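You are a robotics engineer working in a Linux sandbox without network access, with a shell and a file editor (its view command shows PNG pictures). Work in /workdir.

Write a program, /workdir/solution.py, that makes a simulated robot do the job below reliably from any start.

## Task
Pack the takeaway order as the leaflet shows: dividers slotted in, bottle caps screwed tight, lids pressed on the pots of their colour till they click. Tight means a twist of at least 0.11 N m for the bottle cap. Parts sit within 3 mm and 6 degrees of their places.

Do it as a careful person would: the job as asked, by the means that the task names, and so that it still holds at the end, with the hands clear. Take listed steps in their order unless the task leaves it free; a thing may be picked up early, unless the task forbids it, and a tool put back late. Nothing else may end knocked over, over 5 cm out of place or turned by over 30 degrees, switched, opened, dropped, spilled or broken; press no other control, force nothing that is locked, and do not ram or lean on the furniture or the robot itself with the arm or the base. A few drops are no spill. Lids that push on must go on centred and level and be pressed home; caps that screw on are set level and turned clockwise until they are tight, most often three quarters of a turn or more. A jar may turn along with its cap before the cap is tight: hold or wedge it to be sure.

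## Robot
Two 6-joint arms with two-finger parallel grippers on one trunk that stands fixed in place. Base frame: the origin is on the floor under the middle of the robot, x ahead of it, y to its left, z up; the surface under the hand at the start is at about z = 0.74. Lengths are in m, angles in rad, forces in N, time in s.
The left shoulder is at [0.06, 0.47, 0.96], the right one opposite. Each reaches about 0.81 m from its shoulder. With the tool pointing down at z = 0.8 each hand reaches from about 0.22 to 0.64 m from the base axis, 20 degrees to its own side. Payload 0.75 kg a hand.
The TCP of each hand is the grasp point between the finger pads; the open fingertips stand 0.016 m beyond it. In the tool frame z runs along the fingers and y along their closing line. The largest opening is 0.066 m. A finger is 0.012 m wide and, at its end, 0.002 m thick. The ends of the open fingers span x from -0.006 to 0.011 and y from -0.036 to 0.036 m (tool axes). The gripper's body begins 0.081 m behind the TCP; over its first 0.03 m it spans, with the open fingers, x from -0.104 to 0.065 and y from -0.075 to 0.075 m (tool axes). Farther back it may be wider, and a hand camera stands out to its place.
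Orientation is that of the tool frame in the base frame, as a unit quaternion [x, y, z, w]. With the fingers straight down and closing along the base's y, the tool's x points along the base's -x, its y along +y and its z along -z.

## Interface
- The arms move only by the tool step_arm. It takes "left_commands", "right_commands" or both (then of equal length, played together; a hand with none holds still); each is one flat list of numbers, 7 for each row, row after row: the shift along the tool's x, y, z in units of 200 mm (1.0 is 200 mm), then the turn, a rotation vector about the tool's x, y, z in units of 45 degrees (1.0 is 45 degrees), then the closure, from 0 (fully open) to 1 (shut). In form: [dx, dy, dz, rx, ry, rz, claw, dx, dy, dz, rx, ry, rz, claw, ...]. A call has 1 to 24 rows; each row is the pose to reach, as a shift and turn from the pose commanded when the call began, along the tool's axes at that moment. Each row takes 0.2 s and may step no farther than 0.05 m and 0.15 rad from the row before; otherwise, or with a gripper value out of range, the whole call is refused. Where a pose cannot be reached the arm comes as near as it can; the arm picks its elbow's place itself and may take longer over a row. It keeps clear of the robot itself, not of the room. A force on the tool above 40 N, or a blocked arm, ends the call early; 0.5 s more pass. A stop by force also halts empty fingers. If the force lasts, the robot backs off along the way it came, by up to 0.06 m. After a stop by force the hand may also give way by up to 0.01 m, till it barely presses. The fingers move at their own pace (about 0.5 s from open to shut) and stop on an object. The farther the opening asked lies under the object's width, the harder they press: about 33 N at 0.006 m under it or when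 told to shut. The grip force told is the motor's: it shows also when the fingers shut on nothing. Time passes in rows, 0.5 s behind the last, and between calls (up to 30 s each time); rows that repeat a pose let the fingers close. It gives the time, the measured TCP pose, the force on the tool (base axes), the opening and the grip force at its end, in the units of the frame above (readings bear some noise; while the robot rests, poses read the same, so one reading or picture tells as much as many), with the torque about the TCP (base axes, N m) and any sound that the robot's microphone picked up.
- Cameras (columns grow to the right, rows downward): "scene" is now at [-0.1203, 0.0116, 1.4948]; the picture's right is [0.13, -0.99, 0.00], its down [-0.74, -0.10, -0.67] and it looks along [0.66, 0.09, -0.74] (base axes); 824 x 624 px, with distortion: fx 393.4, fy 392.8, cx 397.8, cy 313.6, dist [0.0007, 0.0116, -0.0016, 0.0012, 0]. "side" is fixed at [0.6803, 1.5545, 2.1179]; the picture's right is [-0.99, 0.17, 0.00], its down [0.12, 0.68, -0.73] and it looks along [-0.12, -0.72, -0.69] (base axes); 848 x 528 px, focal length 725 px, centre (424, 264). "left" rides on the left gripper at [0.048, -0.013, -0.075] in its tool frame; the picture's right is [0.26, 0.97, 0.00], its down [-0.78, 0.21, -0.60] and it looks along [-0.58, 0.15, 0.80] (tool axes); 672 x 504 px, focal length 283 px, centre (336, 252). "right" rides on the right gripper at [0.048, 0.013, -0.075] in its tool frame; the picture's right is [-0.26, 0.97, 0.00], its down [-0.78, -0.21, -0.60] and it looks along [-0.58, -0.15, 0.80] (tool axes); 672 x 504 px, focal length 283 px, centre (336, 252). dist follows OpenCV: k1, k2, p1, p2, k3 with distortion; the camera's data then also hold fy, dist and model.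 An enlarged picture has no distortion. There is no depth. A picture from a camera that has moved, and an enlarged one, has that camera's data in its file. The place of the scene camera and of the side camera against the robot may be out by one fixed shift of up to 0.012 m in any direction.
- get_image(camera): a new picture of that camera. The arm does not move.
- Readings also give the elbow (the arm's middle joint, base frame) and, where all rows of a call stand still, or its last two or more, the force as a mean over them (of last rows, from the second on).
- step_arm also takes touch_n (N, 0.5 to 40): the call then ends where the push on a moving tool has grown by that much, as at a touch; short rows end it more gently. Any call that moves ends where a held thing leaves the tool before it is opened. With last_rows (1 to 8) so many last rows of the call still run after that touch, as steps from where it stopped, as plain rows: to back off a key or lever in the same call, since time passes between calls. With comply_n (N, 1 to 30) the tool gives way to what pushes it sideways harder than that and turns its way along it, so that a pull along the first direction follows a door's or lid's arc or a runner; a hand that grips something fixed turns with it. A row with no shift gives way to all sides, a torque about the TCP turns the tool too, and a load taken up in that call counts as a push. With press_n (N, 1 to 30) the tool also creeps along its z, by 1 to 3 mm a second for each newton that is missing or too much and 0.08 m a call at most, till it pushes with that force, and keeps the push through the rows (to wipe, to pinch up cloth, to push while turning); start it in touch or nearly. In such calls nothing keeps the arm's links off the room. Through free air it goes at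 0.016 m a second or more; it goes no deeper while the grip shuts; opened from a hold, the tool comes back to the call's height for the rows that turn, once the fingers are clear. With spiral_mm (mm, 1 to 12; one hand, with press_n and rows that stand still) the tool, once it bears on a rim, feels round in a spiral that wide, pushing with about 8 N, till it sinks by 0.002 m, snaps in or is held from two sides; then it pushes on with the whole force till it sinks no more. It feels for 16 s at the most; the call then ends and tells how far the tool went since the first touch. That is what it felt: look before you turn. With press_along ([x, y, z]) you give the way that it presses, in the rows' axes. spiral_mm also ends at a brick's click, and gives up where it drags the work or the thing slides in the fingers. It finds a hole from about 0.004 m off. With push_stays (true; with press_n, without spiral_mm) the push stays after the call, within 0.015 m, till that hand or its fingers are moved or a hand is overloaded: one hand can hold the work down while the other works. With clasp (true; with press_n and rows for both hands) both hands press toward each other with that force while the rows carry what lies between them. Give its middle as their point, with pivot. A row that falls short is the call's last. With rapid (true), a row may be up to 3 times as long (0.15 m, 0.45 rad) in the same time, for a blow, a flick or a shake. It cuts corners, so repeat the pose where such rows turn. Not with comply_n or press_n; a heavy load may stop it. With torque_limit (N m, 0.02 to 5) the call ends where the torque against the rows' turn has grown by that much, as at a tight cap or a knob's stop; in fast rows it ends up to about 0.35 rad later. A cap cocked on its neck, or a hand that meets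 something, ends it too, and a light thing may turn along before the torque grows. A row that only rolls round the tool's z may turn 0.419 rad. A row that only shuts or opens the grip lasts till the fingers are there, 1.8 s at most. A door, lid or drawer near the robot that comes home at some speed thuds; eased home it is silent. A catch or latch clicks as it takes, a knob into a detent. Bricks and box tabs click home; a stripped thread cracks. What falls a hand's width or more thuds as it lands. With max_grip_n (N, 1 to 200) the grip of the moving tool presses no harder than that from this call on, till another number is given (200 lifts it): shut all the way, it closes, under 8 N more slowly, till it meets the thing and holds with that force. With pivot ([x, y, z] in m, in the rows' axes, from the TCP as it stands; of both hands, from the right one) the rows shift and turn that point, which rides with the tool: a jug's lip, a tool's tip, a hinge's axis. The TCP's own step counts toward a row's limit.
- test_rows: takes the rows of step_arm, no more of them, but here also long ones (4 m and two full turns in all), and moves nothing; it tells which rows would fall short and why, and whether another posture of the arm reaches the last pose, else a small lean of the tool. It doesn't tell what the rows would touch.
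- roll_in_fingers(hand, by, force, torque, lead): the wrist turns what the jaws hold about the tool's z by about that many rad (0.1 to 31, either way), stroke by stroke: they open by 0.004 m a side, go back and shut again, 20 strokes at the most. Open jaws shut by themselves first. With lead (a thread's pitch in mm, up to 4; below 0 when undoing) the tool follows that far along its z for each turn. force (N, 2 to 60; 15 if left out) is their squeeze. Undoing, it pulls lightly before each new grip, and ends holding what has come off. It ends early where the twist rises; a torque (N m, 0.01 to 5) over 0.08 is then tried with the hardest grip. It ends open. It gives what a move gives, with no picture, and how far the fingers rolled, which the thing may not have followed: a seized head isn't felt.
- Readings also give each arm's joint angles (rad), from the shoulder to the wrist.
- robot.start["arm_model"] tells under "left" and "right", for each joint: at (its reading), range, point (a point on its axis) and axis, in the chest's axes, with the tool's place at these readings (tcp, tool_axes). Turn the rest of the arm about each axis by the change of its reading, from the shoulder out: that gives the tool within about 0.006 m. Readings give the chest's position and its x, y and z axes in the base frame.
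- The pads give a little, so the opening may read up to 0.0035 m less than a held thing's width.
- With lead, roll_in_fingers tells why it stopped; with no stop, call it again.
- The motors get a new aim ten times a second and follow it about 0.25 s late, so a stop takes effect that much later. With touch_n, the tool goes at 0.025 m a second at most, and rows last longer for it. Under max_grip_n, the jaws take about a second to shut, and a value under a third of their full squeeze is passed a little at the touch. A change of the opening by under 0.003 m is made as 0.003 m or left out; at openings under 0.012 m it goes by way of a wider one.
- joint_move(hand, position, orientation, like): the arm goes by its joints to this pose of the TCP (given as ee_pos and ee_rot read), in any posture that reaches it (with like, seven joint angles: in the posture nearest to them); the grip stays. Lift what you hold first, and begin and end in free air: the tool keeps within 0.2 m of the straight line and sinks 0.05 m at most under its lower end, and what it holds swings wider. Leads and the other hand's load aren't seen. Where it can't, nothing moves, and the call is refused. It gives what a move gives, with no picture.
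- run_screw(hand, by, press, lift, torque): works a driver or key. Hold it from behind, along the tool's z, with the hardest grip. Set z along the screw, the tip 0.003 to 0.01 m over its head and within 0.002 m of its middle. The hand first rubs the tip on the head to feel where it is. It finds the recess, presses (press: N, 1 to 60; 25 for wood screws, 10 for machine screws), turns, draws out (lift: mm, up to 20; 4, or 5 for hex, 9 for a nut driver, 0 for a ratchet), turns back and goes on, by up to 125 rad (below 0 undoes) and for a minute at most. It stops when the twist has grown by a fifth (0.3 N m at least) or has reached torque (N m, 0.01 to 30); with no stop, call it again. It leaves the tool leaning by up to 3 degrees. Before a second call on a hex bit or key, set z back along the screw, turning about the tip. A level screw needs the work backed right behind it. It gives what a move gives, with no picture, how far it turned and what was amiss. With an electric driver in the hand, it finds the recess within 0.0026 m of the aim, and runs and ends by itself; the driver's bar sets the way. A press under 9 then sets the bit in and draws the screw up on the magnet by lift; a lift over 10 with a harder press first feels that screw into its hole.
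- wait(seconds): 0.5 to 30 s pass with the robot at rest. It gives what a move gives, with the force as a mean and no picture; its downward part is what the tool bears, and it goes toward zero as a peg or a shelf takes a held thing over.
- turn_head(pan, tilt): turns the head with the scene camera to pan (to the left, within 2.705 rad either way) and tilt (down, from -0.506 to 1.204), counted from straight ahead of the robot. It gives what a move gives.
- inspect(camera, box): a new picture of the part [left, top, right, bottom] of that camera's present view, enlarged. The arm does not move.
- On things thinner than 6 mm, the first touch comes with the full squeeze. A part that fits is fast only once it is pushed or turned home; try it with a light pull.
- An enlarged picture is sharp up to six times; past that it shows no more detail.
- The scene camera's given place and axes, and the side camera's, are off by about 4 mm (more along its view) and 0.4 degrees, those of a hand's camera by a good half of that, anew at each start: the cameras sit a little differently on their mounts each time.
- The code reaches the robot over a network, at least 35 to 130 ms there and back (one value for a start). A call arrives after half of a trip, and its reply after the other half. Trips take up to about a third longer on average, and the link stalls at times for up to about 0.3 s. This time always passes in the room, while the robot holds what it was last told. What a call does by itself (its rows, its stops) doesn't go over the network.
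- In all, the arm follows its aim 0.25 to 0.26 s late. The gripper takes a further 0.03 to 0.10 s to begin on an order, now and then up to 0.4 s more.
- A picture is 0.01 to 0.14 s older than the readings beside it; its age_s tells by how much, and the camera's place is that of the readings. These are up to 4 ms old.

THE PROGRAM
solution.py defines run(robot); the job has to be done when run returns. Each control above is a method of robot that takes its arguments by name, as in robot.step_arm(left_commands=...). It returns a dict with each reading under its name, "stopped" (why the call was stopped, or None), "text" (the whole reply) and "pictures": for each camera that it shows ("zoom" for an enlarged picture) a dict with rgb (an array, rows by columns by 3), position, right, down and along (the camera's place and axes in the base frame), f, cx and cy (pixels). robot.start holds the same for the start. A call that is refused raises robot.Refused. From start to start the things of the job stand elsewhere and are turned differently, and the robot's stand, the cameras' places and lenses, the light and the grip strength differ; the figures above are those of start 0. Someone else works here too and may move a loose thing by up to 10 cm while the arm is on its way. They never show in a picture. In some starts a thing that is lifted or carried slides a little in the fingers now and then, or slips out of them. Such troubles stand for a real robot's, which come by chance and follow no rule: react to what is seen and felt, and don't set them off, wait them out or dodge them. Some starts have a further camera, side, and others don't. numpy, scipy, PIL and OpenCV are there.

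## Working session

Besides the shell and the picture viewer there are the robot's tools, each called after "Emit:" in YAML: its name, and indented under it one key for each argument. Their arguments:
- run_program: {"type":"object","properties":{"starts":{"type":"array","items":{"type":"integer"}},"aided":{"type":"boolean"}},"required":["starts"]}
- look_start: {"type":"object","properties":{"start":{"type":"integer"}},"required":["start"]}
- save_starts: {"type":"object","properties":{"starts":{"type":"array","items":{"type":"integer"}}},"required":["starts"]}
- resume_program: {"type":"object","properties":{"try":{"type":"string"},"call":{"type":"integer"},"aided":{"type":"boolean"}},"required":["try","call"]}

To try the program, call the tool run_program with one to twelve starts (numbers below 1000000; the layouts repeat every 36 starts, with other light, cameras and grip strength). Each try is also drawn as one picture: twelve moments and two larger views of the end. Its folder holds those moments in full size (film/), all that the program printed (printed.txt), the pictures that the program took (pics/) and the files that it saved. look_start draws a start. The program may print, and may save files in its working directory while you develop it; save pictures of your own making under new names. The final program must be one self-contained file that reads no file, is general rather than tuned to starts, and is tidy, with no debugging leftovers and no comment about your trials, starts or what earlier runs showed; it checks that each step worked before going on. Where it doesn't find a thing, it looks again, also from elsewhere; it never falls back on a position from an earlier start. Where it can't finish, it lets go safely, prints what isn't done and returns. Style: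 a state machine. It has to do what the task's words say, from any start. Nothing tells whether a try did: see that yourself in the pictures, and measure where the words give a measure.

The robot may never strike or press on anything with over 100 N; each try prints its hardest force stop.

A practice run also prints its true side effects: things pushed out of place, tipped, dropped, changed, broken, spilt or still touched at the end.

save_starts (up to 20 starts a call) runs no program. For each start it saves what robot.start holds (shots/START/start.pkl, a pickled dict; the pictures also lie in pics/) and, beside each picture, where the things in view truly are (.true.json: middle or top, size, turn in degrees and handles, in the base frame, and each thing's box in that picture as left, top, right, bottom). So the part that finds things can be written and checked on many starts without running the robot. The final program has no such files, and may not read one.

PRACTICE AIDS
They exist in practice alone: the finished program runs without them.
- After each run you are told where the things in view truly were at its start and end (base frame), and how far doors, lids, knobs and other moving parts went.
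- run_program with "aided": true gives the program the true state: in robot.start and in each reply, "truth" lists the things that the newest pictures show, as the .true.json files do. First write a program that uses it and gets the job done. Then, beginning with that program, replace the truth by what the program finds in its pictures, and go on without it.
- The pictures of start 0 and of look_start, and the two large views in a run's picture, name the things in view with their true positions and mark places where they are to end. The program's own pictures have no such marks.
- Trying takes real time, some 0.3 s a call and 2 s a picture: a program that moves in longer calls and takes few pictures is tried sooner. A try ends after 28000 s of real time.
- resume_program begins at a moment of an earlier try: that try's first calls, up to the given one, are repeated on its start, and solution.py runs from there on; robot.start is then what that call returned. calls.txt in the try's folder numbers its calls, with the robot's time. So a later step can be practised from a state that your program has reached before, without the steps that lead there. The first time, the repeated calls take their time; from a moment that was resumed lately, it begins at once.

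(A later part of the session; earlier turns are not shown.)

```bash
cd /workdir; python3 dev/calls.py 028_start123 262 266 | cut -c1-150; python3 dev/show.py 028_start123 265 317 330 332 386 399 | cut -c1-200; cat src/20_shapes.py | sed -n 1,147p
```

```text
262 get_image left
263 l 2 cmd [-0.1  0.8  9.3] 0 pos [358.7 -52.7 877.5] F [ 0.3 -0.5 -7.6] Tz 0.06 w 65.8/0   
264 l 16 cmd [-20.9 330.2 -58.9] -51 pos [640.5 127.1 909. ] F [ 4.2 -2.3  3.7] Tz -0.08 w 65.8/0   
265 get_image left
266 l 2 cmd [ 0.3 -2.4 11.4] 0 pos [639.7 128.3 907.7] F [-11.3   5.8  -1.8] Tz 0.01 w 65.8/0   
265  missing []
317 carr:43/46 lonr:25/27 bote:11/16 redt:35/36 yelt:43/49 gret:32/35 toat:64/65 missing []
386 bote:11/21 missing []
399 bote:12/21 missing []


# ------------------------------------------------------------------------------------------------------ shapes
# A shape's origin is the middle of its foot, with z up and x along its length. Sizes are in millimetres.
# A visible edge names the colour channel that rises across it, towards its `inward` side.

LIGHT, WARM, BLUE, RED, YELLOW, GREEN, DARK, ANY = range(8)


def line(a, b, inward, channel, spacing=5.0):
    """Edge samples along a straight line, as rows of point, tangent, inward direction and channel."""
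    a, b = np.array(a, float), np.array(b, float)
    count = max(2, int(norm(b - a) / spacing))
    t = (np.arange(count)[:, None] + 0.5) / count
    rest = np.r_[(b - a) / norm(b - a), inward, channel]
    return np.c_[(a + t * (b - a)) * MM, np.tile(rest, (count, 1))]


def circle(radius, height, outward, up, channel, count=40):
    """Edge samples round the z axis; the channel rises along the given mix of outward and up."""
    a = np.arange(count) * 2 * np.pi / count
    c, s, one = np.cos(a), np.sin(a), np.ones(count)
    return np.c_[radius * MM * c, radius * MM * s, height * MM * one, -s, c, 0 * one,
                 outward * c, outward * s, up * one, channel * one]


def rounded_box(length, width, height, radius):
    steps = np.linspace(0, np.pi / 2, 4)
    ball = np.array([[np.cos(a) * np.cos(b), np.sin(a) * np.cos(b), np.sin(b)] for a in steps for b in steps])
    octant = np.unique((np.array([length, width, height]) / 2 - radius + radius * ball).round(6), axis=0)
    corners = np.concatenate([octant * signs for signs in itertools.product((1, -1), repeat=3)])
    return (corners + [0, 0, height / 2]) * MM


@dataclass(eq=False)
class Shape:
    body: Body
    colour: str
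    outlines: tuple = ()        # convex point sets, each with (lowest z, highest z, channel) bands of its outline
    edges: np.ndarray = None
    round: bool = False
    probes: np.ndarray = None   # points that show the shape's colour from wherever they are seen
    halo: np.ndarray = None     # points beside it that don't
    vagueness: float = 1.0      # how much less than usual its edges are to be trusted

    def __post_init__(self):
        self.size = self.body.high - self.body.low
        self.skin = skin(self.body.corners, max(10 * MM, self.body.radius / 10))
        if self.probes is None:
            shell = skin(self.body.corners, self.body.radius / 2.2)
            inwards = self.body.middle - shell
            self.probes = shell + 3.5 * MM * inwards / norm(inwards, axis=1)[:, None]


def whole(channel):
    return ((-1000, 1000, channel),)


def turned_shape(profile, colour, channel, edges=None):
    return Shape(Body(rings(profile)), colour, ((rings(profile, 72), whole(channel)),), edges, True)


def carrier_shape():
    x, y, z, wall, inner = 138, 66.5, 34, 3, 96
    parts, edges = [box((-x, x), (-y, y), (0, FLOOR / MM))], []
    for s in (1, -1):
        parts += [box((-x, x), (s * y, s * (y - wall)), (0, z)), box((s * x, s * (x - wall)), (-y, y), (0, z))]
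        edges += [line((-x + 4, s * y, z), (x - 4, s * y, z), (0, -s, 0), WARM, 7),
                  line((-inner + 4, s * (y - wall), z), (inner - 4, s * (y - wall), z), (0, s, 0), WARM, 7),
                  line((s * x, -y + 4, z), (s * x, y - 4, z), (-s, 0, 0), WARM, 6),
                  line((s * (x - wall), -y + 6, z), (s * (x - wall), y - 6, z), (s, 0, 0), WARM, 6)]
        for u in (1, -1):
            parts.append(box((s * inner, s * (inner + wall)), (u * 1.9, u * y), (0, z)))
            edges += [line((s * inner, u * 6, z), (s * inner, u * (y - 6), z), (s, 0, 0), WARM, 6),
                      line((s * (inner + wall), u * 6, z), (s * (inner + wall), u * (y - 6), z), (-s, 0, 0), WARM, 6)]
    return Shape(Body(*parts), 'card', (), np.concatenate(edges))


def divider_shape(half, foot, top_slots):
    """A plate whose lower part is `foot` long from the middle, with slots from above or else one from below."""
    h, t, slot, step = 38, 1.5, 1.9, 16
    ends = [-half, *np.add.outer(top_slots, [-3.5, 3.5]).ravel(), half]
    edges = []
    for s in (1, -1):
        edges += [line((a + 1, s * t, h), (b - 1, s * t, h), (0, -s, 0), LIGHT, 4) for a, b in zip(ends[::2], ends[1::2])]
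        for u in (1, -1):
            edges += [line((u * half, s * t, step + 2), (u * half, s * t, h - 1), (1, 0, 0), ANY, 2.5),
                      line((u * foot, s * t, 4), (u * foot, s * t, step - 1), (1, 0, 0), ANY, 2.5),
                      line((u * 6, s * t, 0), (u * (foot - 4), s * t, 0), (0, 0, 1), ANY, 7)]
            edges += [line((x + u * slot, s * t, 21), (x + u * slot, s * t, 35), (1, 0, 0), ANY, 3.5) for x in top_slots]
            if not top_slots:
                edges.append(line((u * slot, s * t, 3), (u * slot, s * t, 17), (1, 0, 0), ANY, 3.5))
    body = Body(box((-half, half), (-t, t), (step, h)), box((-foot, foot), (-t, t), (0, step + 1)))
    return Shape(body, 'board', (), np.concatenate(edges))


def bottle_shape():
    belly = [(24, 0.8), (26.4, 2), (27.1, 4.5), (27.1, 78), (26.5, 85), (25, 92), (22.1, 99), (17.2, 106.3)]
    neck = [(15, 108), (15, 119), (14.4, 120)]
    outlines = ((rings(belly, 72), ((-1, 26, LIGHT), (40, 75, BLUE), (79, 105, ANY))),
                (rings(neck, 72), ((110, 121, ANY),)))
    edges = np.concatenate([circle(27, 76, 0, -1, BLUE, 60), circle(12.1, 120, 1, 0, LIGHT)])
    return Shape(Body(rings([(24, 0)] + belly[2:4] + belly[5:]), rings([(15, 106), (15, 120)])),
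                 'bottle', outlines, edges, True)


def toast_shape():
    core = np.concatenate([box((-56, 56), (-10.5, 10.5), (4, 76)), box((-52, 52), (-14.5, 14.5), (4, 76)),
                           box((-52, 52), (-10.5, 10.5), (0, 80))])
    return Shape(Body(core), 'toast', ((rounded_box(111.6, 28.6, 79.2, 4) + [0, 0, 0.6 * MM], whole(WARM)),))


def rack_shape():
    base = box((-85, 85), (-55, 55), (0, 7))
    body = Body(base, box((-50, -40), (-52, 52), (0, 20)), box((40, 50), (-52, 52), (0, 20)))
    return Shape(body, 'rack', ((base, whole(BLUE)),), probes=box(range(-81, 82, 27), range(-51, 52, 17), [5]),
                 vagueness=3.0)


def leaflet_shape():
    half, foot, top = 208, (0, 5), (150, 266)
    edges = [line((-half, *foot), (half, *foot), (0, 1, 1), LIGHT, 7)]
    edges += [line((s * half, *foot), (s * half, 60, 109), (-s, 0, 0), LIGHT, 5) for s in (1, -1)]
    corners = np.array([(s * half, y, z) for s in (1, -1) for y, z in (foot, top, (195, 0), (0, 0))]) * MM
    across = np.linspace(5 - half, half - 5, 16)
    probes = np.concatenate([box(across, [y], [z]) for y, z in ((4, 12), (20, 40), (40, 75))])
    halo = np.concatenate([box(across, [-8], [0]), box((-half - 8, half + 8), (0, 10, 20, 30), [15])])
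    return Shape(Body(corners), 'paper', (), np.concatenate(edges), probes=probes, halo=halo)


FLOOR = 3 * MM
SAUCES = {'red': RED, 'yellow': YELLOW, 'green': GREEN}
SHAPES = {
    'carrier': carrier_shape(),
    'leaflet': leaflet_shape(),
    'rack': rack_shape(),
    'long divider': divider_shape(99, 95.5, (-32.5, 32.5)),
    'short divider': divider_shape(63, 63, ()),
    'toast': toast_shape(),
    'bottle': bottle_shape(),
    'cap': turned_shape([(17.4, 0), (18, 2.3), (18.1, 13), (17.4, 14.6)], 'blue', BLUE),
    **{c + ' pot': turned_shape([(23.3, 0.3), (26.15, 50), (25.7, 51.6)], c, ch) for c, ch in SAUCES.items()},
    **{c + ' lid': turned_shape([(29.1, 0), (29.4, 8.5), (28.4, 9.9)], c, ch) for c, ch in SAUCES.items()},
}
# Colours against which an edge can't be told in each channel.
ALIKE = {LIGHT: ('bottle', 'toast', 'paper', 'board'), WARM: ('toast', 'paper', 'yellow', 'red'), BLUE: ('blue', 'rack'),
         RED: ('red',), YELLOW: ('yellow',), GREEN: ('green',), ANY: ('toast', 'paper', 'bottle')}
```

View /tmp/a.png

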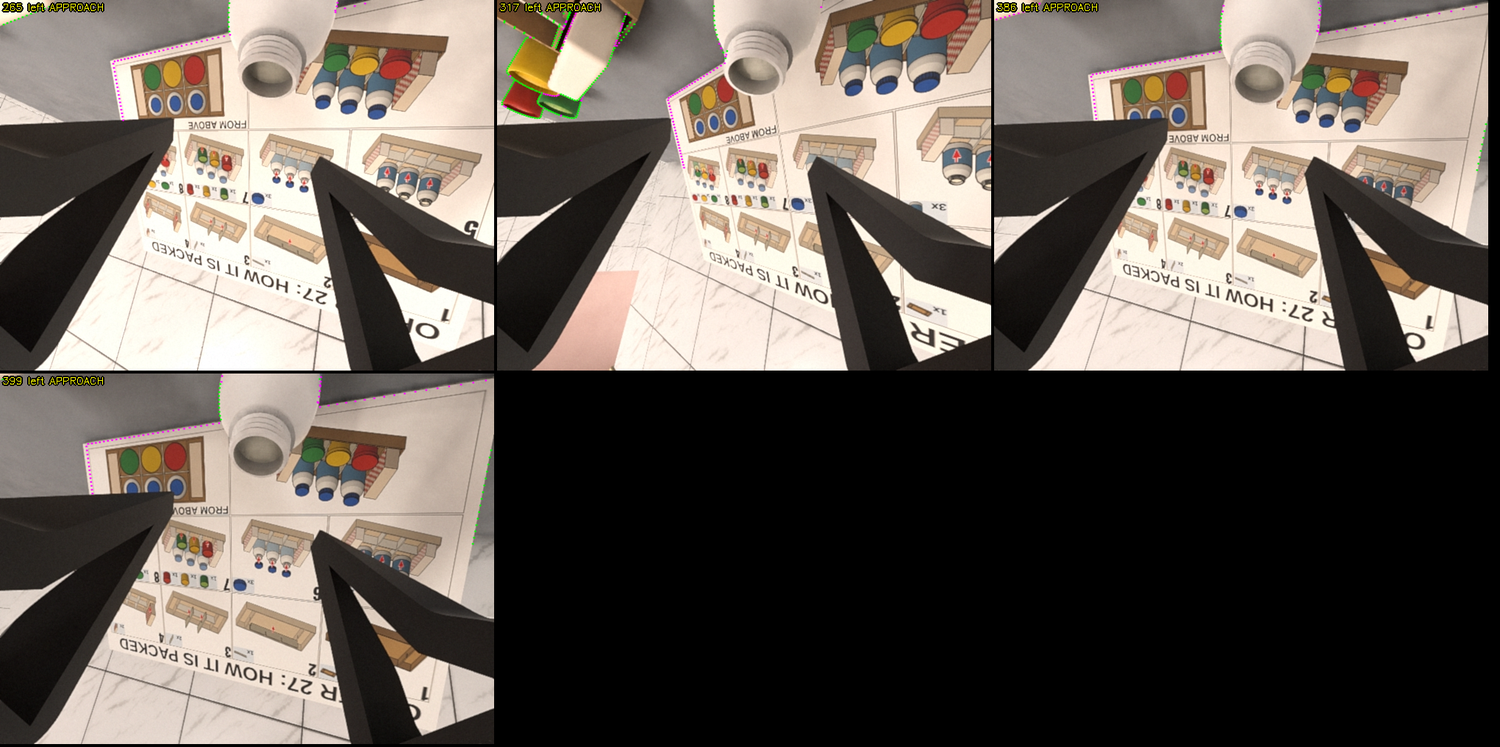

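```bash
cd /workdir; wc -l src/*.py; cat src/10_geometry.py src/20_shapes.py
```

```text
   150 src/10_geometry.py
   147 src/20_shapes.py
   332 src/30_vision.py
    75 src/40_kinematics.py
   132 src/50_belief.py
   222 src/55_arm.py
   283 src/60_world.py
   177 src/70_planning.py
   327 src/75_order.py
   597 src/80_job.py
  2442 total
"""Packs the takeaway order into its carrier, in the order of the leaflet.

Every part has a small geometric model. The edges of these models are fitted to the pictures, and one Kalman
filter keeps the poses of the parts, the cameras' mounts and the errors of the arms' joints. A planner chooses arm,
grasp and path. A state machine takes each part through find, pick, carry, set, fasten and check.
"""
import functools
import itertools
from dataclasses import dataclass, replace
from enum import Enum, auto

import cv2
import numpy as np
from numpy.linalg import inv, norm
from scipy.spatial import ConvexHull
from scipy.spatial.transform import Rotation

MM = 1e-3
DEG = np.pi / 180
TABLE = 0.74


# ---------------------------------------------------------------------------------------------------- geometry

def turn(axis, angle):
    """Rotation matrix, or a stack of them, about the x (0), y (1) or z (2) axis."""
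    angle = np.asarray(angle, float)
    i, j = (axis + 1) % 3, (axis + 2) % 3
    R = np.zeros(angle.shape + (3, 3))
    R[..., axis, axis] = 1
    R[..., i, i] = R[..., j, j] = np.cos(angle)
    R[..., j, i] = np.sin(angle)
    R[..., i, j] = -np.sin(angle)
    return R


def pose(R=np.eye(3), p=(0, 0, 0)):
    R, p = np.asarray(R, float), np.asarray(p, float)
    M = np.zeros(np.broadcast_shapes(R.shape[:-2], p.shape[:-1]) + (4, 4))
    M[..., :3, :3], M[..., :3, 3], M[..., 3, 3] = R, p, 1
    return M


def shift(x=0.0, y=0.0, z=0.0):
    return pose(p=np.stack(np.broadcast_arrays(x, y, z), -1))


def upright(p, yaw=0.0):
    return pose(turn(2, yaw), p)


def spin(yaw):
    return pose(turn(2, yaw))


def level(M):
    return upright(M[:3, 3], yaw_of(M))


def yaw_of(M):
    return np.arctan2(M[..., 1, 0] - M[..., 0, 1], M[..., 0, 0] + M[..., 1, 1])


def lean_of(M):
    return np.arccos(np.clip(M[..., 2, 2], -1, 1))


def wrap(angle, period=2 * np.pi):
    return (angle + period / 2) % period - period / 2


def from_twist(x):
    return pose(Rotation.from_rotvec(x[..., 3:]).as_matrix(), x[..., :3])


def to_twist(M):
    return np.concatenate([M[..., :3, 3], Rotation.from_matrix(M[..., :3, :3]).as_rotvec()], -1)


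def adjoint(M):
    R = M[:3, :3]
    return np.block([[R, np.cross(M[:3, 3], R.T).T], [np.zeros((3, 3)), R]])


def carry(M, X):
    """Points X moved by the pose M, or by each of a stack of poses."""
    X = np.asarray(X, float)
    if X.ndim == 1:
        return M[..., :3, :3] @ X + M[..., :3, 3]
    return X @ np.swapaxes(M[..., :3, :3], -1, -2) + M[..., None, :3, 3]


def box(xs, ys, zs):
    """Corners of a box whose extents are given in millimetres."""
    return np.array(list(itertools.product(xs, ys, zs))) * MM


def rings(profile, count=24):
    """Points of a body of revolution whose (radius, height) pairs are given in millimetres."""
    a = np.arange(count) * 2 * np.pi / count
    return np.concatenate([np.c_[r * np.cos(a), r * np.sin(a), np.full(count, z)] for r, z in profile]) * MM


def skin(corners, spacing):
    """Points spread over the surface of the convex hull of some corners."""
    points = []
    for a, b, c in corners[ConvexHull(corners).simplices]:
        n = int(np.ceil(2 * max(norm(a - b), norm(b - c), norm(c - a)) / spacing))
        i, j = np.triu_indices(n + 1)
        points.append((np.outer(i, a) + np.outer(j - i, b) + np.outer(n - j, c)) / n)
    points = np.concatenate(points)
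    outermost = np.argsort(-norm(points - corners.mean(0), axis=1))
    points = np.concatenate([corners, points[outermost]])
    return points[np.unique(np.floor(points / spacing), axis=0, return_index=True)[1]]


class Body:
    """A union of convex parts, each kept as the planes that bound it."""

    def __init__(self, *parts):
        self.parts = parts
        planes = [np.unique(ConvexHull(part).equations.round(5), axis=0) for part in parts]
        self.starts = np.cumsum([0] + [len(p) for p in planes[:-1]])
        planes = np.concatenate(planes)
        self.normals, self.offsets = planes[:, :3].T, planes[:, 3]
        self.corners = np.concatenate(parts)
        self.low, self.high = self.corners.min(0), self.corners.max(0)
        self.middle, self.radius = (self.low + self.high) / 2, norm(self.high - self.low) / 2

    def distance(self, X, far=0.03):
        """A lower bound on the distance of each point, negative inside and at most `far`."""
        result = np.full(X.shape[:-1], far)
        near = np.all((X > self.low - far) & (X < self.high + far), -1)
        if near.any():
            depth = np.maximum.reduceat(X[near] @ self.normals + self.offsets, self.starts, 1)
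            result[near] = np.minimum(depth.min(1), far)
        return result

    def hides(self, eye, X, behind=False):
        """Whether the body lies on the line from the eye to each point, or for some points also on its continuation."""
        ray = eye - X
        result = np.zeros(len(X), bool)
        near = norm(np.cross(self.middle - X, ray), axis=1) < self.radius * norm(ray, axis=1)
        if near.any():
            rate = ray[near] @ self.normals + 1e-12
            t = -(X[near] @ self.normals + self.offsets + 0.3 * MM) / rate
            enter = np.maximum.reduceat(np.where(rate < 0, t, -np.inf), self.starts, 1)
            leave = np.minimum.reduceat(np.where(rate > 0, t, np.inf), self.starts, 1)
            result[near] = ((enter < leave) & (enter < 1) & ((leave > 0) | np.broadcast_to(behind, len(X))[near, None])).any(1)
        return result


# ------------------------------------------------------------------------------------------------------ shapes
# A shape's origin is the middle of its foot, with z up and x along its length. Sizes are in millimetres.
# A visible edge names the colour channel that rises across it, towards its `inward` side.

LIGHT, WARM, BLUE, RED, YELLOW, GREEN, DARK, ANY = range(8)


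def line(a, b, inward, channel, spacing=5.0):
    """Edge samples along a straight line, as rows of point, tangent, inward direction and channel."""
    a, b = np.array(a, float), np.array(b, float)
    count = max(2, int(norm(b - a) / spacing))
    t = (np.arange(count)[:, None] + 0.5) / count
    rest = np.r_[(b - a) / norm(b - a), inward, channel]
    return np.c_[(a + t * (b - a)) * MM, np.tile(rest, (count, 1))]


def circle(radius, height, outward, up, channel, count=40):
    """Edge samples round the z axis; the channel rises along the given mix of outward and up."""
    a = np.arange(count) * 2 * np.pi / count
    c, s, one = np.cos(a), np.sin(a), np.ones(count)
    return np.c_[radius * MM * c, radius * MM * s, height * MM * one, -s, c, 0 * one,
                 outward * c, outward * s, up * one, channel * one]


def rounded_box(length, width, height, radius):
    steps = np.linspace(0, np.pi / 2, 4)
    ball = np.array([[np.cos(a) * np.cos(b), np.sin(a) * np.cos(b), np.sin(b)] for a in steps for b in steps])
    octant = np.unique((np.array([length, width, height]) / 2 - radius + radius * ball).round(6), axis=0)
    corners = np.concatenate([octant * signs for signs in itertools.product((1, -1), repeat=3)])
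    return (corners + [0, 0, height / 2]) * MM


@dataclass(eq=False)
class Shape:
    body: Body
    colour: str
    outlines: tuple = ()        # convex point sets, each with (lowest z, highest z, channel) bands of its outline
    edges: np.ndarray = None
    round: bool = False
    probes: np.ndarray = None   # points that show the shape's colour from wherever they are seen
    halo: np.ndarray = None     # points beside it that don't
    vagueness: float = 1.0      # how much less than usual its edges are to be trusted

    def __post_init__(self):
        self.size = self.body.high - self.body.low
        self.skin = skin(self.body.corners, max(10 * MM, self.body.radius / 10))
        if self.probes is None:
            shell = skin(self.body.corners, self.body.radius / 2.2)
            inwards = self.body.middle - shell
            self.probes = shell + 3.5 * MM * inwards / norm(inwards, axis=1)[:, None]


def whole(channel):
    return ((-1000, 1000, channel),)


def turned_shape(profile, colour, channel, edges=None):
    return Shape(Body(rings(profile)), colour, ((rings(profile, 72), whole(channel)),), edges, True)


def carrier_shape():
    x, y, z, wall, inner = 138, 66.5, 34, 3, 96
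    parts, edges = [box((-x, x), (-y, y), (0, FLOOR / MM))], []
    for s in (1, -1):
        parts += [box((-x, x), (s * y, s * (y - wall)), (0, z)), box((s * x, s * (x - wall)), (-y, y), (0, z))]
        edges += [line((-x + 4, s * y, z), (x - 4, s * y, z), (0, -s, 0), WARM, 7),
                  line((-inner + 4, s * (y - wall), z), (inner - 4, s * (y - wall), z), (0, s, 0), WARM, 7),
                  line((s * x, -y + 4, z), (s * x, y - 4, z), (-s, 0, 0), WARM, 6),
                  line((s * (x - wall), -y + 6, z), (s * (x - wall), y - 6, z), (s, 0, 0), WARM, 6)]
        for u in (1, -1):
            parts.append(box((s * inner, s * (inner + wall)), (u * 1.9, u * y), (0, z)))
            edges += [line((s * inner, u * 6, z), (s * inner, u * (y - 6), z), (s, 0, 0), WARM, 6),
                      line((s * (inner + wall), u * 6, z), (s * (inner + wall), u * (y - 6), z), (-s, 0, 0), WARM, 6)]
    return Shape(Body(*parts), 'card', (), np.concatenate(edges))


def divider_shape(half, foot, top_slots):
    """A plate whose lower part is `foot` long from the middle, with slots from above or else one from below."""
    h, t, slot, step = 38, 1.5, 1.9, 16
    ends = [-half, *np.add.outer(top_slots, [-3.5, 3.5]).ravel(), half]
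    edges = []
    for s in (1, -1):
        edges += [line((a + 1, s * t, h), (b - 1, s * t, h), (0, -s, 0), LIGHT, 4) for a, b in zip(ends[::2], ends[1::2])]
        for u in (1, -1):
            edges += [line((u * half, s * t, step + 2), (u * half, s * t, h - 1), (1, 0, 0), ANY, 2.5),
                      line((u * foot, s * t, 4), (u * foot, s * t, step - 1), (1, 0, 0), ANY, 2.5),
                      line((u * 6, s * t, 0), (u * (foot - 4), s * t, 0), (0, 0, 1), ANY, 7)]
            edges += [line((x + u * slot, s * t, 21), (x + u * slot, s * t, 35), (1, 0, 0), ANY, 3.5) for x in top_slots]
            if not top_slots:
                edges.append(line((u * slot, s * t, 3), (u * slot, s * t, 17), (1, 0, 0), ANY, 3.5))
    body = Body(box((-half, half), (-t, t), (step, h)), box((-foot, foot), (-t, t), (0, step + 1)))
    return Shape(body, 'board', (), np.concatenate(edges))


def bottle_shape():
    belly = [(24, 0.8), (26.4, 2), (27.1, 4.5), (27.1, 78), (26.5, 85), (25, 92), (22.1, 99), (17.2, 106.3)]
    neck = [(15, 108), (15, 119), (14.4, 120)]
    outlines = ((rings(belly, 72), ((-1, 26, LIGHT), (40, 75, BLUE), (79, 105, ANY))),
                (rings(neck, 72), ((110, 121, ANY),)))
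    edges = np.concatenate([circle(27, 76, 0, -1, BLUE, 60), circle(12.1, 120, 1, 0, LIGHT)])
    return Shape(Body(rings([(24, 0)] + belly[2:4] + belly[5:]), rings([(15, 106), (15, 120)])),
                 'bottle', outlines, edges, True)


def toast_shape():
    core = np.concatenate([box((-56, 56), (-10.5, 10.5), (4, 76)), box((-52, 52), (-14.5, 14.5), (4, 76)),
                           box((-52, 52), (-10.5, 10.5), (0, 80))])
    return Shape(Body(core), 'toast', ((rounded_box(111.6, 28.6, 79.2, 4) + [0, 0, 0.6 * MM], whole(WARM)),))


def rack_shape():
    base = box((-85, 85), (-55, 55), (0, 7))
    body = Body(base, box((-50, -40), (-52, 52), (0, 20)), box((40, 50), (-52, 52), (0, 20)))
    return Shape(body, 'rack', ((base, whole(BLUE)),), probes=box(range(-81, 82, 27), range(-51, 52, 17), [5]),
                 vagueness=3.0)


def leaflet_shape():
    half, foot, top = 208, (0, 5), (150, 266)
    edges = [line((-half, *foot), (half, *foot), (0, 1, 1), LIGHT, 7)]
    edges += [line((s * half, *foot), (s * half, 60, 109), (-s, 0, 0), LIGHT, 5) for s in (1, -1)]
    corners = np.array([(s * half, y, z) for s in (1, -1) for y, z in (foot, top, (195, 0), (0, 0))]) * MM
    across = np.linspace(5 - half, half - 5, 16)
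    probes = np.concatenate([box(across, [y], [z]) for y, z in ((4, 12), (20, 40), (40, 75))])
    halo = np.concatenate([box(across, [-8], [0]), box((-half - 8, half + 8), (0, 10, 20, 30), [15])])
    return Shape(Body(corners), 'paper', (), np.concatenate(edges), probes=probes, halo=halo)


FLOOR = 3 * MM
SAUCES = {'red': RED, 'yellow': YELLOW, 'green': GREEN}
SHAPES = {
    'carrier': carrier_shape(),
    'leaflet': leaflet_shape(),
    'rack': rack_shape(),
    'long divider': divider_shape(99, 95.5, (-32.5, 32.5)),
    'short divider': divider_shape(63, 63, ()),
    'toast': toast_shape(),
    'bottle': bottle_shape(),
    'cap': turned_shape([(17.4, 0), (18, 2.3), (18.1, 13), (17.4, 14.6)], 'blue', BLUE),
    **{c + ' pot': turned_shape([(23.3, 0.3), (26.15, 50), (25.7, 51.6)], c, ch) for c, ch in SAUCES.items()},
    **{c + ' lid': turned_shape([(29.1, 0), (29.4, 8.5), (28.4, 9.9)], c, ch) for c, ch in SAUCES.items()},
}
# Colours against which an edge can't be told in each channel.
ALIKE = {LIGHT: ('bottle', 'toast', 'paper', 'board'), WARM: ('toast', 'paper', 'yellow', 'red'), BLUE: ('blue', 'rack'),
         RED: ('red',), YELLOW: ('yellow',), GREEN: ('green',), ANY: ('toast', 'paper', 'bottle')}
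```

```bash
cd /workdir; cat src/30_vision.py
```

```text
# ------------------------------------------------------------------------------------------------------ vision

class View:
    """A picture, with its colours scaled so that the table is a neutral grey of 128."""

    def __init__(self, picture, grey):
        self.f, self.centre = picture['f'], np.array([picture['cx'], picture['cy']])
        self.size = np.array(picture['rgb'].shape[1::-1])
        self.rgb = cv2.GaussianBlur(picture['rgb'].astype(np.float32), (0, 0), 0.7) * np.float32(128 / grey)
        self.channels = {}

    def project(self, X):
        return self.centre + self.f * X[..., :2] / np.maximum(X[..., 2:], 1e-3)

    def contains(self, pixels, border=3):
        return np.all((pixels > border) & (pixels < self.size - border), -1)

    def look_up(self, image, X):
        """An image's values where points in the camera's frame show; zero for those out of view."""
        pixels = self.project(X)
        x, y = np.moveaxis(np.clip(pixels, 0, self.size - 1).astype(int), -1, 0)
        return image[y, x] * (self.contains(pixels, 0) & (X[..., 2] > 0.01))

    def channel(self, which):
        if which not in self.channels:
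            r, g, b = cv2.split(self.rgb)
            self.channels[which] = {LIGHT: lambda: (r + g + b) / 3, DARK: lambda: (r + g + b) / -3,
                                    WARM: lambda: 1.5 * r - 0.5 * b, BLUE: lambda: b - r,
                                    RED: lambda: r - g - np.abs(g - b), GREEN: lambda: 1.5 * (g - r),
                                    YELLOW: lambda: 1.5 * np.minimum(r, g) - 0.5 * r - b,
                                    ANY: lambda: self.rgb}[which]()
        return self.channels[which]

    def shows(self, colour, scale):
        """Where the picture has a colour; `scale` is roughly how many pixels a metre covers."""
        rgb = cv2.GaussianBlur(self.rgb, (0, 0), 4 * MM * scale) if colour == 'toast' else self.rgb
        r, g, b = cv2.split(rgb / (rgb.max(2, keepdims=True) + 10))
        light, blue = rgb.max(2), b - r > 0.3
        from_blue = cv2.distanceTransform(np.uint8(~blue), cv2.DIST_L2, 3) / scale
        if colour == 'rack':
            return cv2.distanceTransform(np.uint8(from_blue < 0.022), cv2.DIST_L2, 3) / scale > 0.02
        return {'blue': blue,
                'table': (np.abs(r - g) < 0.05) & (np.abs(g - b) < 0.05) & (light > 90) & (light < 150),
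                'bottle': blue | (from_blue < 0.06) & (light > 140) & (np.abs(r - b) < 0.3),
                'red': (r - g > 0.42) & (np.abs(g - b) < 0.22),
                'yellow': (g - b > 0.42) & (r > g),
                'green': (g - r > 0.1) & (g - b > 0.15),
                'board': (light > 140) & (r - b > 0.02) & (r - b < 0.3),
                'card': (r - g > 0.1) & (r - g < 0.5) & (g - b > 0.1) & (g - b < 0.45),
                'toast': ((r - g > 0.06) & (light > 115) | (r - b > 0.05) & (light > 190)) & (r - g < 0.5) & (g - b < 0.14),
                'paper': light > 165}[colour]

    def covered(self, bodies, margin):
        """The pixels that some bodies, each with its pose in the camera's frame, take up."""
        mask = np.zeros(self.size[::-1], np.uint8)
        for body, M in bodies:
            for part in body.parts:
                seen = clip_to_front(carry(M, part))
                if len(seen):
                    outline = cv2.convexHull(np.clip(self.project(seen), -3e4, 3e4).astype(np.int32))
                    cv2.fillConvexPoly(mask, outline, 1)
        return cv2.dilate(mask, np.ones((2 * margin + 1,) * 2, np.uint8)) > 0

    def slopes(self, channel, pixels, normals, reach):
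        """Offsets along the normals, and how steeply the channel rises there."""
        s = np.arange(-np.ceil(reach) - 1, np.ceil(reach) + 1.01, 0.5)
        across = normals[:, None, ::-1] * [1, -1]
        spots = pixels[:, None] + s[:, None] * normals[:, None]
        profile = sum(sample(self.channel(channel), spots + k * across) for k in (-1.2, 0, 1.2)) / 3
        slope = profile[:, 2:] - profile[:, :-2]
        return s[1:-1], norm(slope, axis=2) / 1.7 if channel == ANY else slope

    def edge_maps(self, channel, low, high, slack):
        """For each of eight directions, how well an edge shows within `slack` pixels, in a part of the picture."""
        part = self.channel(channel)[low[1]:high[1], low[0]:high[0]]
        gx, gy = cv2.Sobel(part, -1, 1, 0) / 8, cv2.Sobel(part, -1, 0, 1) / 8
        disc = cv2.getStructuringElement(cv2.MORPH_ELLIPSE, (2 * slack + 1,) * 2)
        maps = []
        for a in np.arange(8) * np.pi / 4:
            c, s = np.float32(np.cos(a)), np.float32(np.sin(a))
            along, across = c * gx + s * gy, s * gx - c * gy
            if channel == ANY:
                along, across = norm(along, axis=2) / 1.7, norm(across, axis=2) / 1.7
            strength = np.clip((along - np.abs(across) - 1.5) / 8, 0, 1)
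            maps.append(cv2.blur(cv2.dilate(strength, disc), (slack | 1,) * 2))
        return np.array(maps)


def clip_to_front(X, near=15 * MM):
    """Points that span the part of a convex set that lies in front of a camera."""
    front, back = X[X[:, 2] >= near], X[X[:, 2] < near]
    a, b = front[:, None], back[None]
    cuts = a + (b - a) * (near - a[..., 2:]) / (b[..., 2:] - a[..., 2:])
    return np.concatenate([front, cuts.reshape(-1, 3)])


def sample(image, pixels):
    spots = (pixels - 0.5).astype(np.float32)
    return cv2.remap(image, spots[..., 0], spots[..., 1], cv2.INTER_LINEAR, borderMode=cv2.BORDER_REPLICATE)


def outline_samples(view, M, points, bands):
    """Edge samples on the outline that a convex set of points has, seen from the camera."""
    seen = carry(M, points)
    if seen[:, 2].min() < 5 * MM:
        return np.zeros((0, 10))
    pixels = view.project(seen)
    order = cv2.convexHull(pixels.astype(np.float32), returnPoints=False)[:, 0]
    order = np.r_[order, order[0]]
    run = np.r_[0, np.cumsum(norm(np.diff(pixels[order], axis=0), axis=1))]
    count = int(np.clip(min(run[-1] / 3, norm(np.diff(points[order], axis=0), axis=1).sum() / (2 * MM)), 24, 130))
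    at = (np.arange(count) + 0.5) * run[-1] / count
    k = np.searchsorted(run, at) - 1
    a, b = points[order[k]], points[order[k + 1]]
    X = a + ((at - run[k]) / (run[k + 1] - run[k]))[:, None] * (b - a)
    rows = np.c_[X, (b - a) / norm(b - a, axis=1)[:, None], points.mean(0) - X, np.full(count, -1)]
    for low, high, channel in bands:
        rows[(X[:, 2] >= low * MM) & (X[:, 2] <= high * MM), 9] = channel
    return rows[rows[:, 9] >= 0]


def visible_samples(view, shape, M, screens):
    """The edge samples of a shape that should show in a view, when its pose in the camera's frame is M."""
    rows = [outline_samples(view, M, points, bands) for points, bands in shape.outlines]
    rows = np.concatenate(rows + ([] if shape.edges is None else [shape.edges]))
    seen = carry(M, rows[:, :3])
    keep = (seen[:, 2] > 20 * MM) & view.contains(view.project(seen))
    keep[keep] = ~shape.body.hides(inv(M)[:3, 3], rows[keep, :3])
    for body, to_body, blends, neighbour in screens:
        if keep.any():
            to_body = to_body if neighbour is None else neighbour @ inv(M)
            keep[keep] = ~body.hides(to_body[:3, 3], carry(to_body, seen[keep]), blends[rows[keep, 9].astype(int)])
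    return rows[keep]


class Edges:
    """The edge samples of a rigid group of shapes, each given with its place in the group and its screens."""

    def __init__(self, view, group, M):
        rows = []
        for shape, place, screens in group:
            own = visible_samples(view, shape, M @ place, screens)
            R = place[:3, :3].T
            rows.append(np.c_[carry(place, own[:, :3]), own[:, 3:6] @ R, own[:, 6:9] @ R, own[:, 9]])
        rows = np.concatenate(rows)
        seen = carry(M, rows[:, :3])
        self.points, self.channels, self.pixels = rows[:, :3], rows[:, 9].astype(int), view.project(seen)
        lens = np.zeros((len(rows), 2, 3))
        lens[:, 0, 0] = lens[:, 1, 1] = view.f
        lens[:, :, 2] = view.centre - self.pixels
        moves = lens @ M[:3, :3] / seen[:, 2, None, None]
        self.flow = np.concatenate([moves, np.cross(self.points[:, None], moves)], 2)
        tangent, inward = (np.einsum('nij,nj->ni', moves, rows[:, k:k + 3]) for k in (3, 6))
        normals = tangent[:, ::-1] * [1, -1] / (norm(tangent, axis=1)[:, None] + 1e-9)
        self.normals = normals * np.where((normals * inward).sum(1) < 0, -1, 1)[:, None]
        self.rates = np.einsum('ni,nij->nj', self.normals, self.flow)

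    def __len__(self):
        return len(self.points)

    def spread(self, cov):
        """How many pixels the samples may be off, for a given covariance of the pose."""
        return np.sqrt(np.percentile(np.einsum('nij,jk,nik->n', self.flow, cov, self.flow), 80))

    def dim(self, view):
        """Which samples lie in the dark, where an edge may well not show."""
        sides = self.pixels + np.array([-2, 2])[:, None, None] * self.normals
        return sample(view.channel(LIGHT), sides).max(0) < 70

    def offsets(self, view, reach):
        """How far along its normal each sample finds its edge in the picture; NaN where it finds none."""
        found = np.full(len(self), np.nan)
        for channel in np.unique(self.channels):
            mine = np.flatnonzero(self.channels == channel)
            s, slope = view.slopes(channel, self.pixels[mine], self.normals[mine], reach)
            before, here, after = slope[:, :-2], slope[:, 1:-1], slope[:, 2:]
            peaks = (here >= before) & (here > after) & (here > 4)
            merit = peaks * np.sqrt(np.clip(here, 0, 40)) * np.exp(-0.7 * (s[1:-1] / reach) ** 2)
            best = np.arange(len(mine)), merit.argmax(1)
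            a, b, c = before[best], here[best], after[best]
            fine = s[1:-1][best[1]] + 0.25 * (a - c) / np.minimum(a - 2 * b + c, -1e-6)
            found[mine] = np.where(peaks[best], fine, np.nan)
        return found


@dataclass
class Fit:
    twist: np.ndarray           # from the expected pose to the fitted one
    weight: np.ndarray          # information that the picture holds on the twist
    pull: np.ndarray            # weight times the twist that the picture alone would give
    expected: int               # edge samples that should show
    matched: int                # those of them that do
    surprise: float             # squared Mahalanobis length of the twist
    felt: bool = False          # whether the fingers tell that the thing is there

    @property
    def share(self):
        return self.matched / max(self.expected, 1)

    @property
    def good(self):
        enough = 0.4 if self.felt and self.matched >= 50 else 0.55
        return self.share > enough and self.matched >= 12 and self.surprise < 30

    @property
    def merit(self):
        return self.matched / (self.expected + 10) - 0.004 * self.surprise

    def beats(self, other, lead):
        return self.good and self.matched >= 30 and self.share > max(0.7, other.share + lead)

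    def damped(self, floor):
        """Weight and pull, if the fit is trusted no further than the standard deviations of the floor."""
        damping = inv(np.eye(6) + self.weight * floor ** 2)
        return damping @ self.weight, damping @ self.pull

    def evidence(self, floor, cov):
        """The fit's log likelihood under some uncertainty of the expected pose, but for a constant."""
        weight, pull = self.damped(floor)
        spread = np.eye(6) + cov @ weight
        return (pull @ np.linalg.solve(spread, cov @ pull) - np.linalg.slogdet(spread)[1]) / 2


def guess_twists(view, edges, M, cov, rng):
    """A few poses within the uncertainty at which the picture shows many of the shape's edges, and their slack."""
    spread = edges.spread(cov)
    slack = int(np.clip(spread / 4, 2, 7))
    pick = np.unique(np.linspace(0, len(edges) - 1, 150).astype(int))
    points, channels = edges.points[pick], edges.channels[pick]
    bins = np.round(np.arctan2(*edges.normals[pick].T[::-1]) / (np.pi / 4)).astype(int) % 8
    low = np.maximum(edges.pixels.min(0) - 4 * spread - 12, 0).astype(int)
    high = np.minimum(edges.pixels.max(0) + 4 * spread + 12, view.size).astype(int)
    maps = {c: view.edge_maps(c, low, high, slack) for c in np.unique(channels)}
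    root, precision = np.linalg.cholesky(cov), inv(cov)

    def rate(twists):
        pixels = view.project(carry(M @ from_twist(twists), points))
        inside = np.all((pixels >= low) & (pixels < high), -1)
        x, y = np.moveaxis(np.clip(pixels - low, 0, high - low - 1).astype(int), -1, 0)
        total = sum((m[bins[channels == c], y[:, channels == c], x[:, channels == c]] * inside[:, channels == c]).sum(1)
                    for c, m in maps.items())
        return total / len(pick) - 0.004 * np.einsum('ni,ij,nj->n', twists, precision, twists)

    twists = 1.3 * rng.standard_normal((int(np.clip(12 * spread ** 2, 200, 2500)), 6)) @ root.T
    for scale in (0.3, 0.12):
        best = twists[np.argsort(-rate(twists))[:25]]
        twists = np.r_[best, np.repeat(best, 16, 0) + scale * rng.standard_normal((400, 6)) @ root.T]
    guesses = []
    for twist in twists[np.argsort(-rate(twists))]:
        if all(np.abs(edges.rates @ (twist - other)).mean() > slack for other in guesses):
            guesses.append(twist)
        if len(guesses) == 3:
            break
    return guesses, slack


def refine(view, group, M, cov, twist, reach):
    """Robust least squares on the edges, with an unknown common bias of the edges as a seventh value."""
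    prior = np.zeros((7, 7))
    prior[:6, :6], prior[6, 6] = inv(cov), 1 / 0.3 ** 2
    reaches = [r for r in (reach, reach / 2) if r > 2.2] + [2.0, 1.5]
    for reach in reaches:
        edges = Edges(view, group, M @ from_twist(twist))
        offsets = edges.offsets(view, reach)
        ok = np.isfinite(offsets)
        if ok.sum() < 8:
            return Fit(twist, np.zeros((6, 6)), np.zeros(6), len(edges), 0, 0.0)
        J, offsets = np.c_[edges.rates, edges.channels != ANY][ok], offsets[ok]
        step = np.zeros(7)
        for scale in np.array([0.8, 0.5, 0.35, 0.3]) * reach:
            w = min(1, 50 / ok.sum()) / (0.3 * reach) ** 2 / (1 + ((offsets - J @ step) / scale) ** 2) ** 2
            H, g = J.T * w @ J, J.T * w @ offsets
            step = np.linalg.solve(H + prior, g - prior[:, :6] @ twist)
        start, twist = twist, to_twist(from_twist(twist) @ from_twist(step[:6]))
    share = H[:6, 6] / (H[6, 6] + prior[6, 6])
    weight = H[:6, :6] - np.outer(share, H[6, :6])
    ok[ok] = np.abs(offsets - J @ step) < 0.9
    return Fit(twist, weight, g[:6] - share * g[6] + weight @ start, int(len(edges) - 0.6 * (edges.dim(view) & ~ok).sum()),
               int(ok.sum()), twist @ prior[:6, :6] @ twist)


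def fit_group(view, group, M, cov, rng):
    """Fits a group near its expected pose M in the camera's frame. None if too little of it should show."""
    edges = Edges(view, group, M)
    if len(edges) < 16:
        return None
    if len(group) == 1 and group[0][0].round:
        cov = cov * np.outer(*[[1, 1, 1, 1, 1, 0]] * 2)
    cov = cov + np.diag([0.1 * MM] * 3 + [0.05 * DEG] * 3) ** 2
    spread = edges.spread(cov)
    fits = [refine(view, group, M, cov, np.zeros(6), min(1 + 1.5 * spread, 8))]
    if spread > 1.2 and fits[0].share < (0.8 if spread < 6 else 0.92):
        guesses, slack = guess_twists(view, edges, M, cov, rng)
        fits += [refine(view, group, M, cov, guess, 1.5 * slack + 1) for guess in guesses]
    return max(fits, key=lambda fit: fit.merit)


def halo_of(corners, margin=10 * MM):
    """Points just outside the outline of some corners in the camera's frame, or of each in a stack of such sets."""
    ways = turn(2, np.arange(8) * np.pi / 4)[..., 0]
    outermost = (corners / np.maximum(corners[..., 2:], 1e-3) @ ways.T).argmax(-2)
    tips = np.take_along_axis(corners, outermost[..., None], -2) + margin * ways
    return np.concatenate([tips, (tips + np.roll(tips, 1, -2)) / 2], -2)


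class Colours:
    """Tells how well the colours of a picture fit a thing, with what rides on it, at poses in the camera's frame."""

    def __init__(self, view, members, scale, covered):
        self.view, self.halo = view, members[0][0].halo
        corners = np.concatenate([carry(place, shape.body.corners) for shape, place in members])
        self.corners = corners[ConvexHull(corners).vertices]
        coloured = members[:1] + [(shape, place) for shape, place in members[1:] if shape.colour != 'board']
        self.probes = np.concatenate([carry(place, shape.probes) for shape, place in coloured])
        shows = np.any([view.shows(colour, scale) for colour in {shape.colour for shape, _ in coloured}], 0)
        self.right, self.wrong = shows & ~covered, ~shows & ~covered
        if len(members) > 1 or self.halo is not None:
            self.wrong &= view.shows('table', scale)

    def shares(self, poses):
        """Of the probes that show the right colour, of those that show a wrong one, and of the halo that shows the right one."""
        probes = carry(poses, self.probes)
        halo = halo_of(carry(poses, self.corners)) if self.halo is None else carry(poses, self.halo)
        return [self.view.look_up(*pair).mean(-1) for pair in ((self.right, probes), (self.wrong, probes), (self.right, halo))]

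    def merit(self, poses, tolerance):
        """Positive where what speaks against a pose is within a share of what speaks for it."""
        right, wrong, spill = self.shares(poses)
        against = wrong + 0.6 * spill
        return np.where((right > 0.3) & (against < tolerance * right), (right - against) / (right + wrong + 0.2), 0)
```

```bash
cd /workdir; export OMP_NUM_THREADS=1 OPENBLAS_NUM_THREADS=1; ls runs | tail -12; python3 dev/tight.py $(ls runs | grep ^028) 2>&1 | tail -40
```

```text
027_start88
027_start89
028_start109
028_start123
028_start18
028_start19
028_start20
028_start21
028_start22
028_start23
028_start24
028_start25
start109 slot10  | L8 .... 512 b1 z108.0 | L8 . 540 b18 z108.0 | L8 . 539 b39 z108.0
start109 slot9  | L0 .... 509 b6 z108.0 | L0 S 531 b-1 z108.0 | L0 S 541 b13 z108.0
start109 slot8  | L0 .... 512 b2 z108.0 | L0 S 531 b0 z108.0 | L0 S 539 b6 z108.0
start123 slot10     | L29 .. 488 b1 z109.0 | L22 . 532 b2 z108.0 | L22 . 532 b34 z108.0
start123 slot9    | L15 .. 507 b2 z108.0 | L15 S 527 b2 z108.0 | L15 . 527 b34 z108.0
start123 slot8  | L0 .... 514 b2 z108.0 | L0 S 509 b-2 z108.0 | L0 S 537 b4 z108.0
start18 slot10  | L8 .... 509 b2 z108.0 | L8 S 530 b-1 z108.0 | L8 S 534 b0 z108.0
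start18 slot8  | L0 .... 512 b3 z108.0 | L0 S 534 b2 z108.0 | L0 S 539 b-3 z108.0
start19 slot10  | L0 .... 510 b4 z108.0 | L0 S 529 b-1 z108.0 | L0 . 540 b35 z108.0
start19 slot8  | L0 .... 512 b1 z108.0 | L0 S 531 b-4 z108.0 | L0 S 541 b19 z108.0
start19 slot9  | L0 .... 504 b6 z108.0 | L0 S 533 b-1 z108.0 | L0 S 540 b9 z108.0
start20 slot10  | L0 .... 513 b3 z108.0 | L0 S 536 b1 z108.0 | L0 S 536 b5 z108.0
start20 slot9  | L0 .... 513 b2 z108.0 | L0 S 532 b0 z108.0 | L0 S 540 b9 z108.0
start20 slot8  | L0 .... 512 b2 z108.0 | L0 S 533 b-1 z108.0 | L0 S 540 b24 z108.0
start21 slot9  | L0 .... 501 b3 z108.0 | L0 . 535 b2 z108.0 | L0 S 534 b25 z108.0
start21 slot10  | L0 .... 507 b3 z108.0 | L0 S 539 b0 z108.0 | L0 S 540 b36 z108.0
start21 slot8  | L0 .... 510 b4 z108.0 | L0 S 532 b0 z108.0 | L0 S 539 b23 z108.0
start22 slot8  | L0 .... 509 b6 z108.0 | L0 . 540 b3 z108.0 | L0 . 539 b31 z108.0
start22 slot9  | L0 .... 506 b6 z108.0 | L0 . 539 b8 z108.0 | L0 S 540 b13 z108.0 | L0 . 541 b43 z108.0
start22 slot10  | L0 .... 511 b4 z108.0 | L0 . 540 b14 z108.0 | L0 . 540 b44 z108.0 | L0 . 540 b34 z108.0 | L0 . 540 b30 z108.0
start23 slot8  | L0 .... 513 b3 z108.0 | L0 S 532 b-1 z108.0 | L0 S 541 b-3 z108.0
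start23 slot10    | L15 .. 511 b1 z108.0 | L15 S 529 b6 z108.0 | L15 . 541 b31 z108.0
start23 slot9  | L0 .... 510 b2 z108.0 | L0 S 528 b-2 z108.0 | L0 S 540 b8 z108.0
start24 slot8  | L0 .... 513 b2 z108.0 | L0 S 540 b2 z108.0 | L0 S 540 b12 z108.0
start24 slot9  | L0 .... 512 b2 z108.0 | L0 S 536 b0 z108.0 | L0 S 540 b9 z108.0
start24 slot10  | L0 .... 513 b2 z108.0 | L0 S 531 b-1 z108.0 | L0 S 541 b6 z108.0
start25 slot10  | L8 .... 509 b4 z108.0 | L8 . 540 b13 z108.0 | L8 . 540 b41 z108.0
start25 slot9  | L0 .... 513 b2 z108.0 | L0 S 531 b0 z108.0 | L0 S 540 b7 z108.0
start25 slot8  | L0 .... 514 b2 z108.0 | L0 S 541 b2 z108.0 | L0 S 540 b13 z108.0
```

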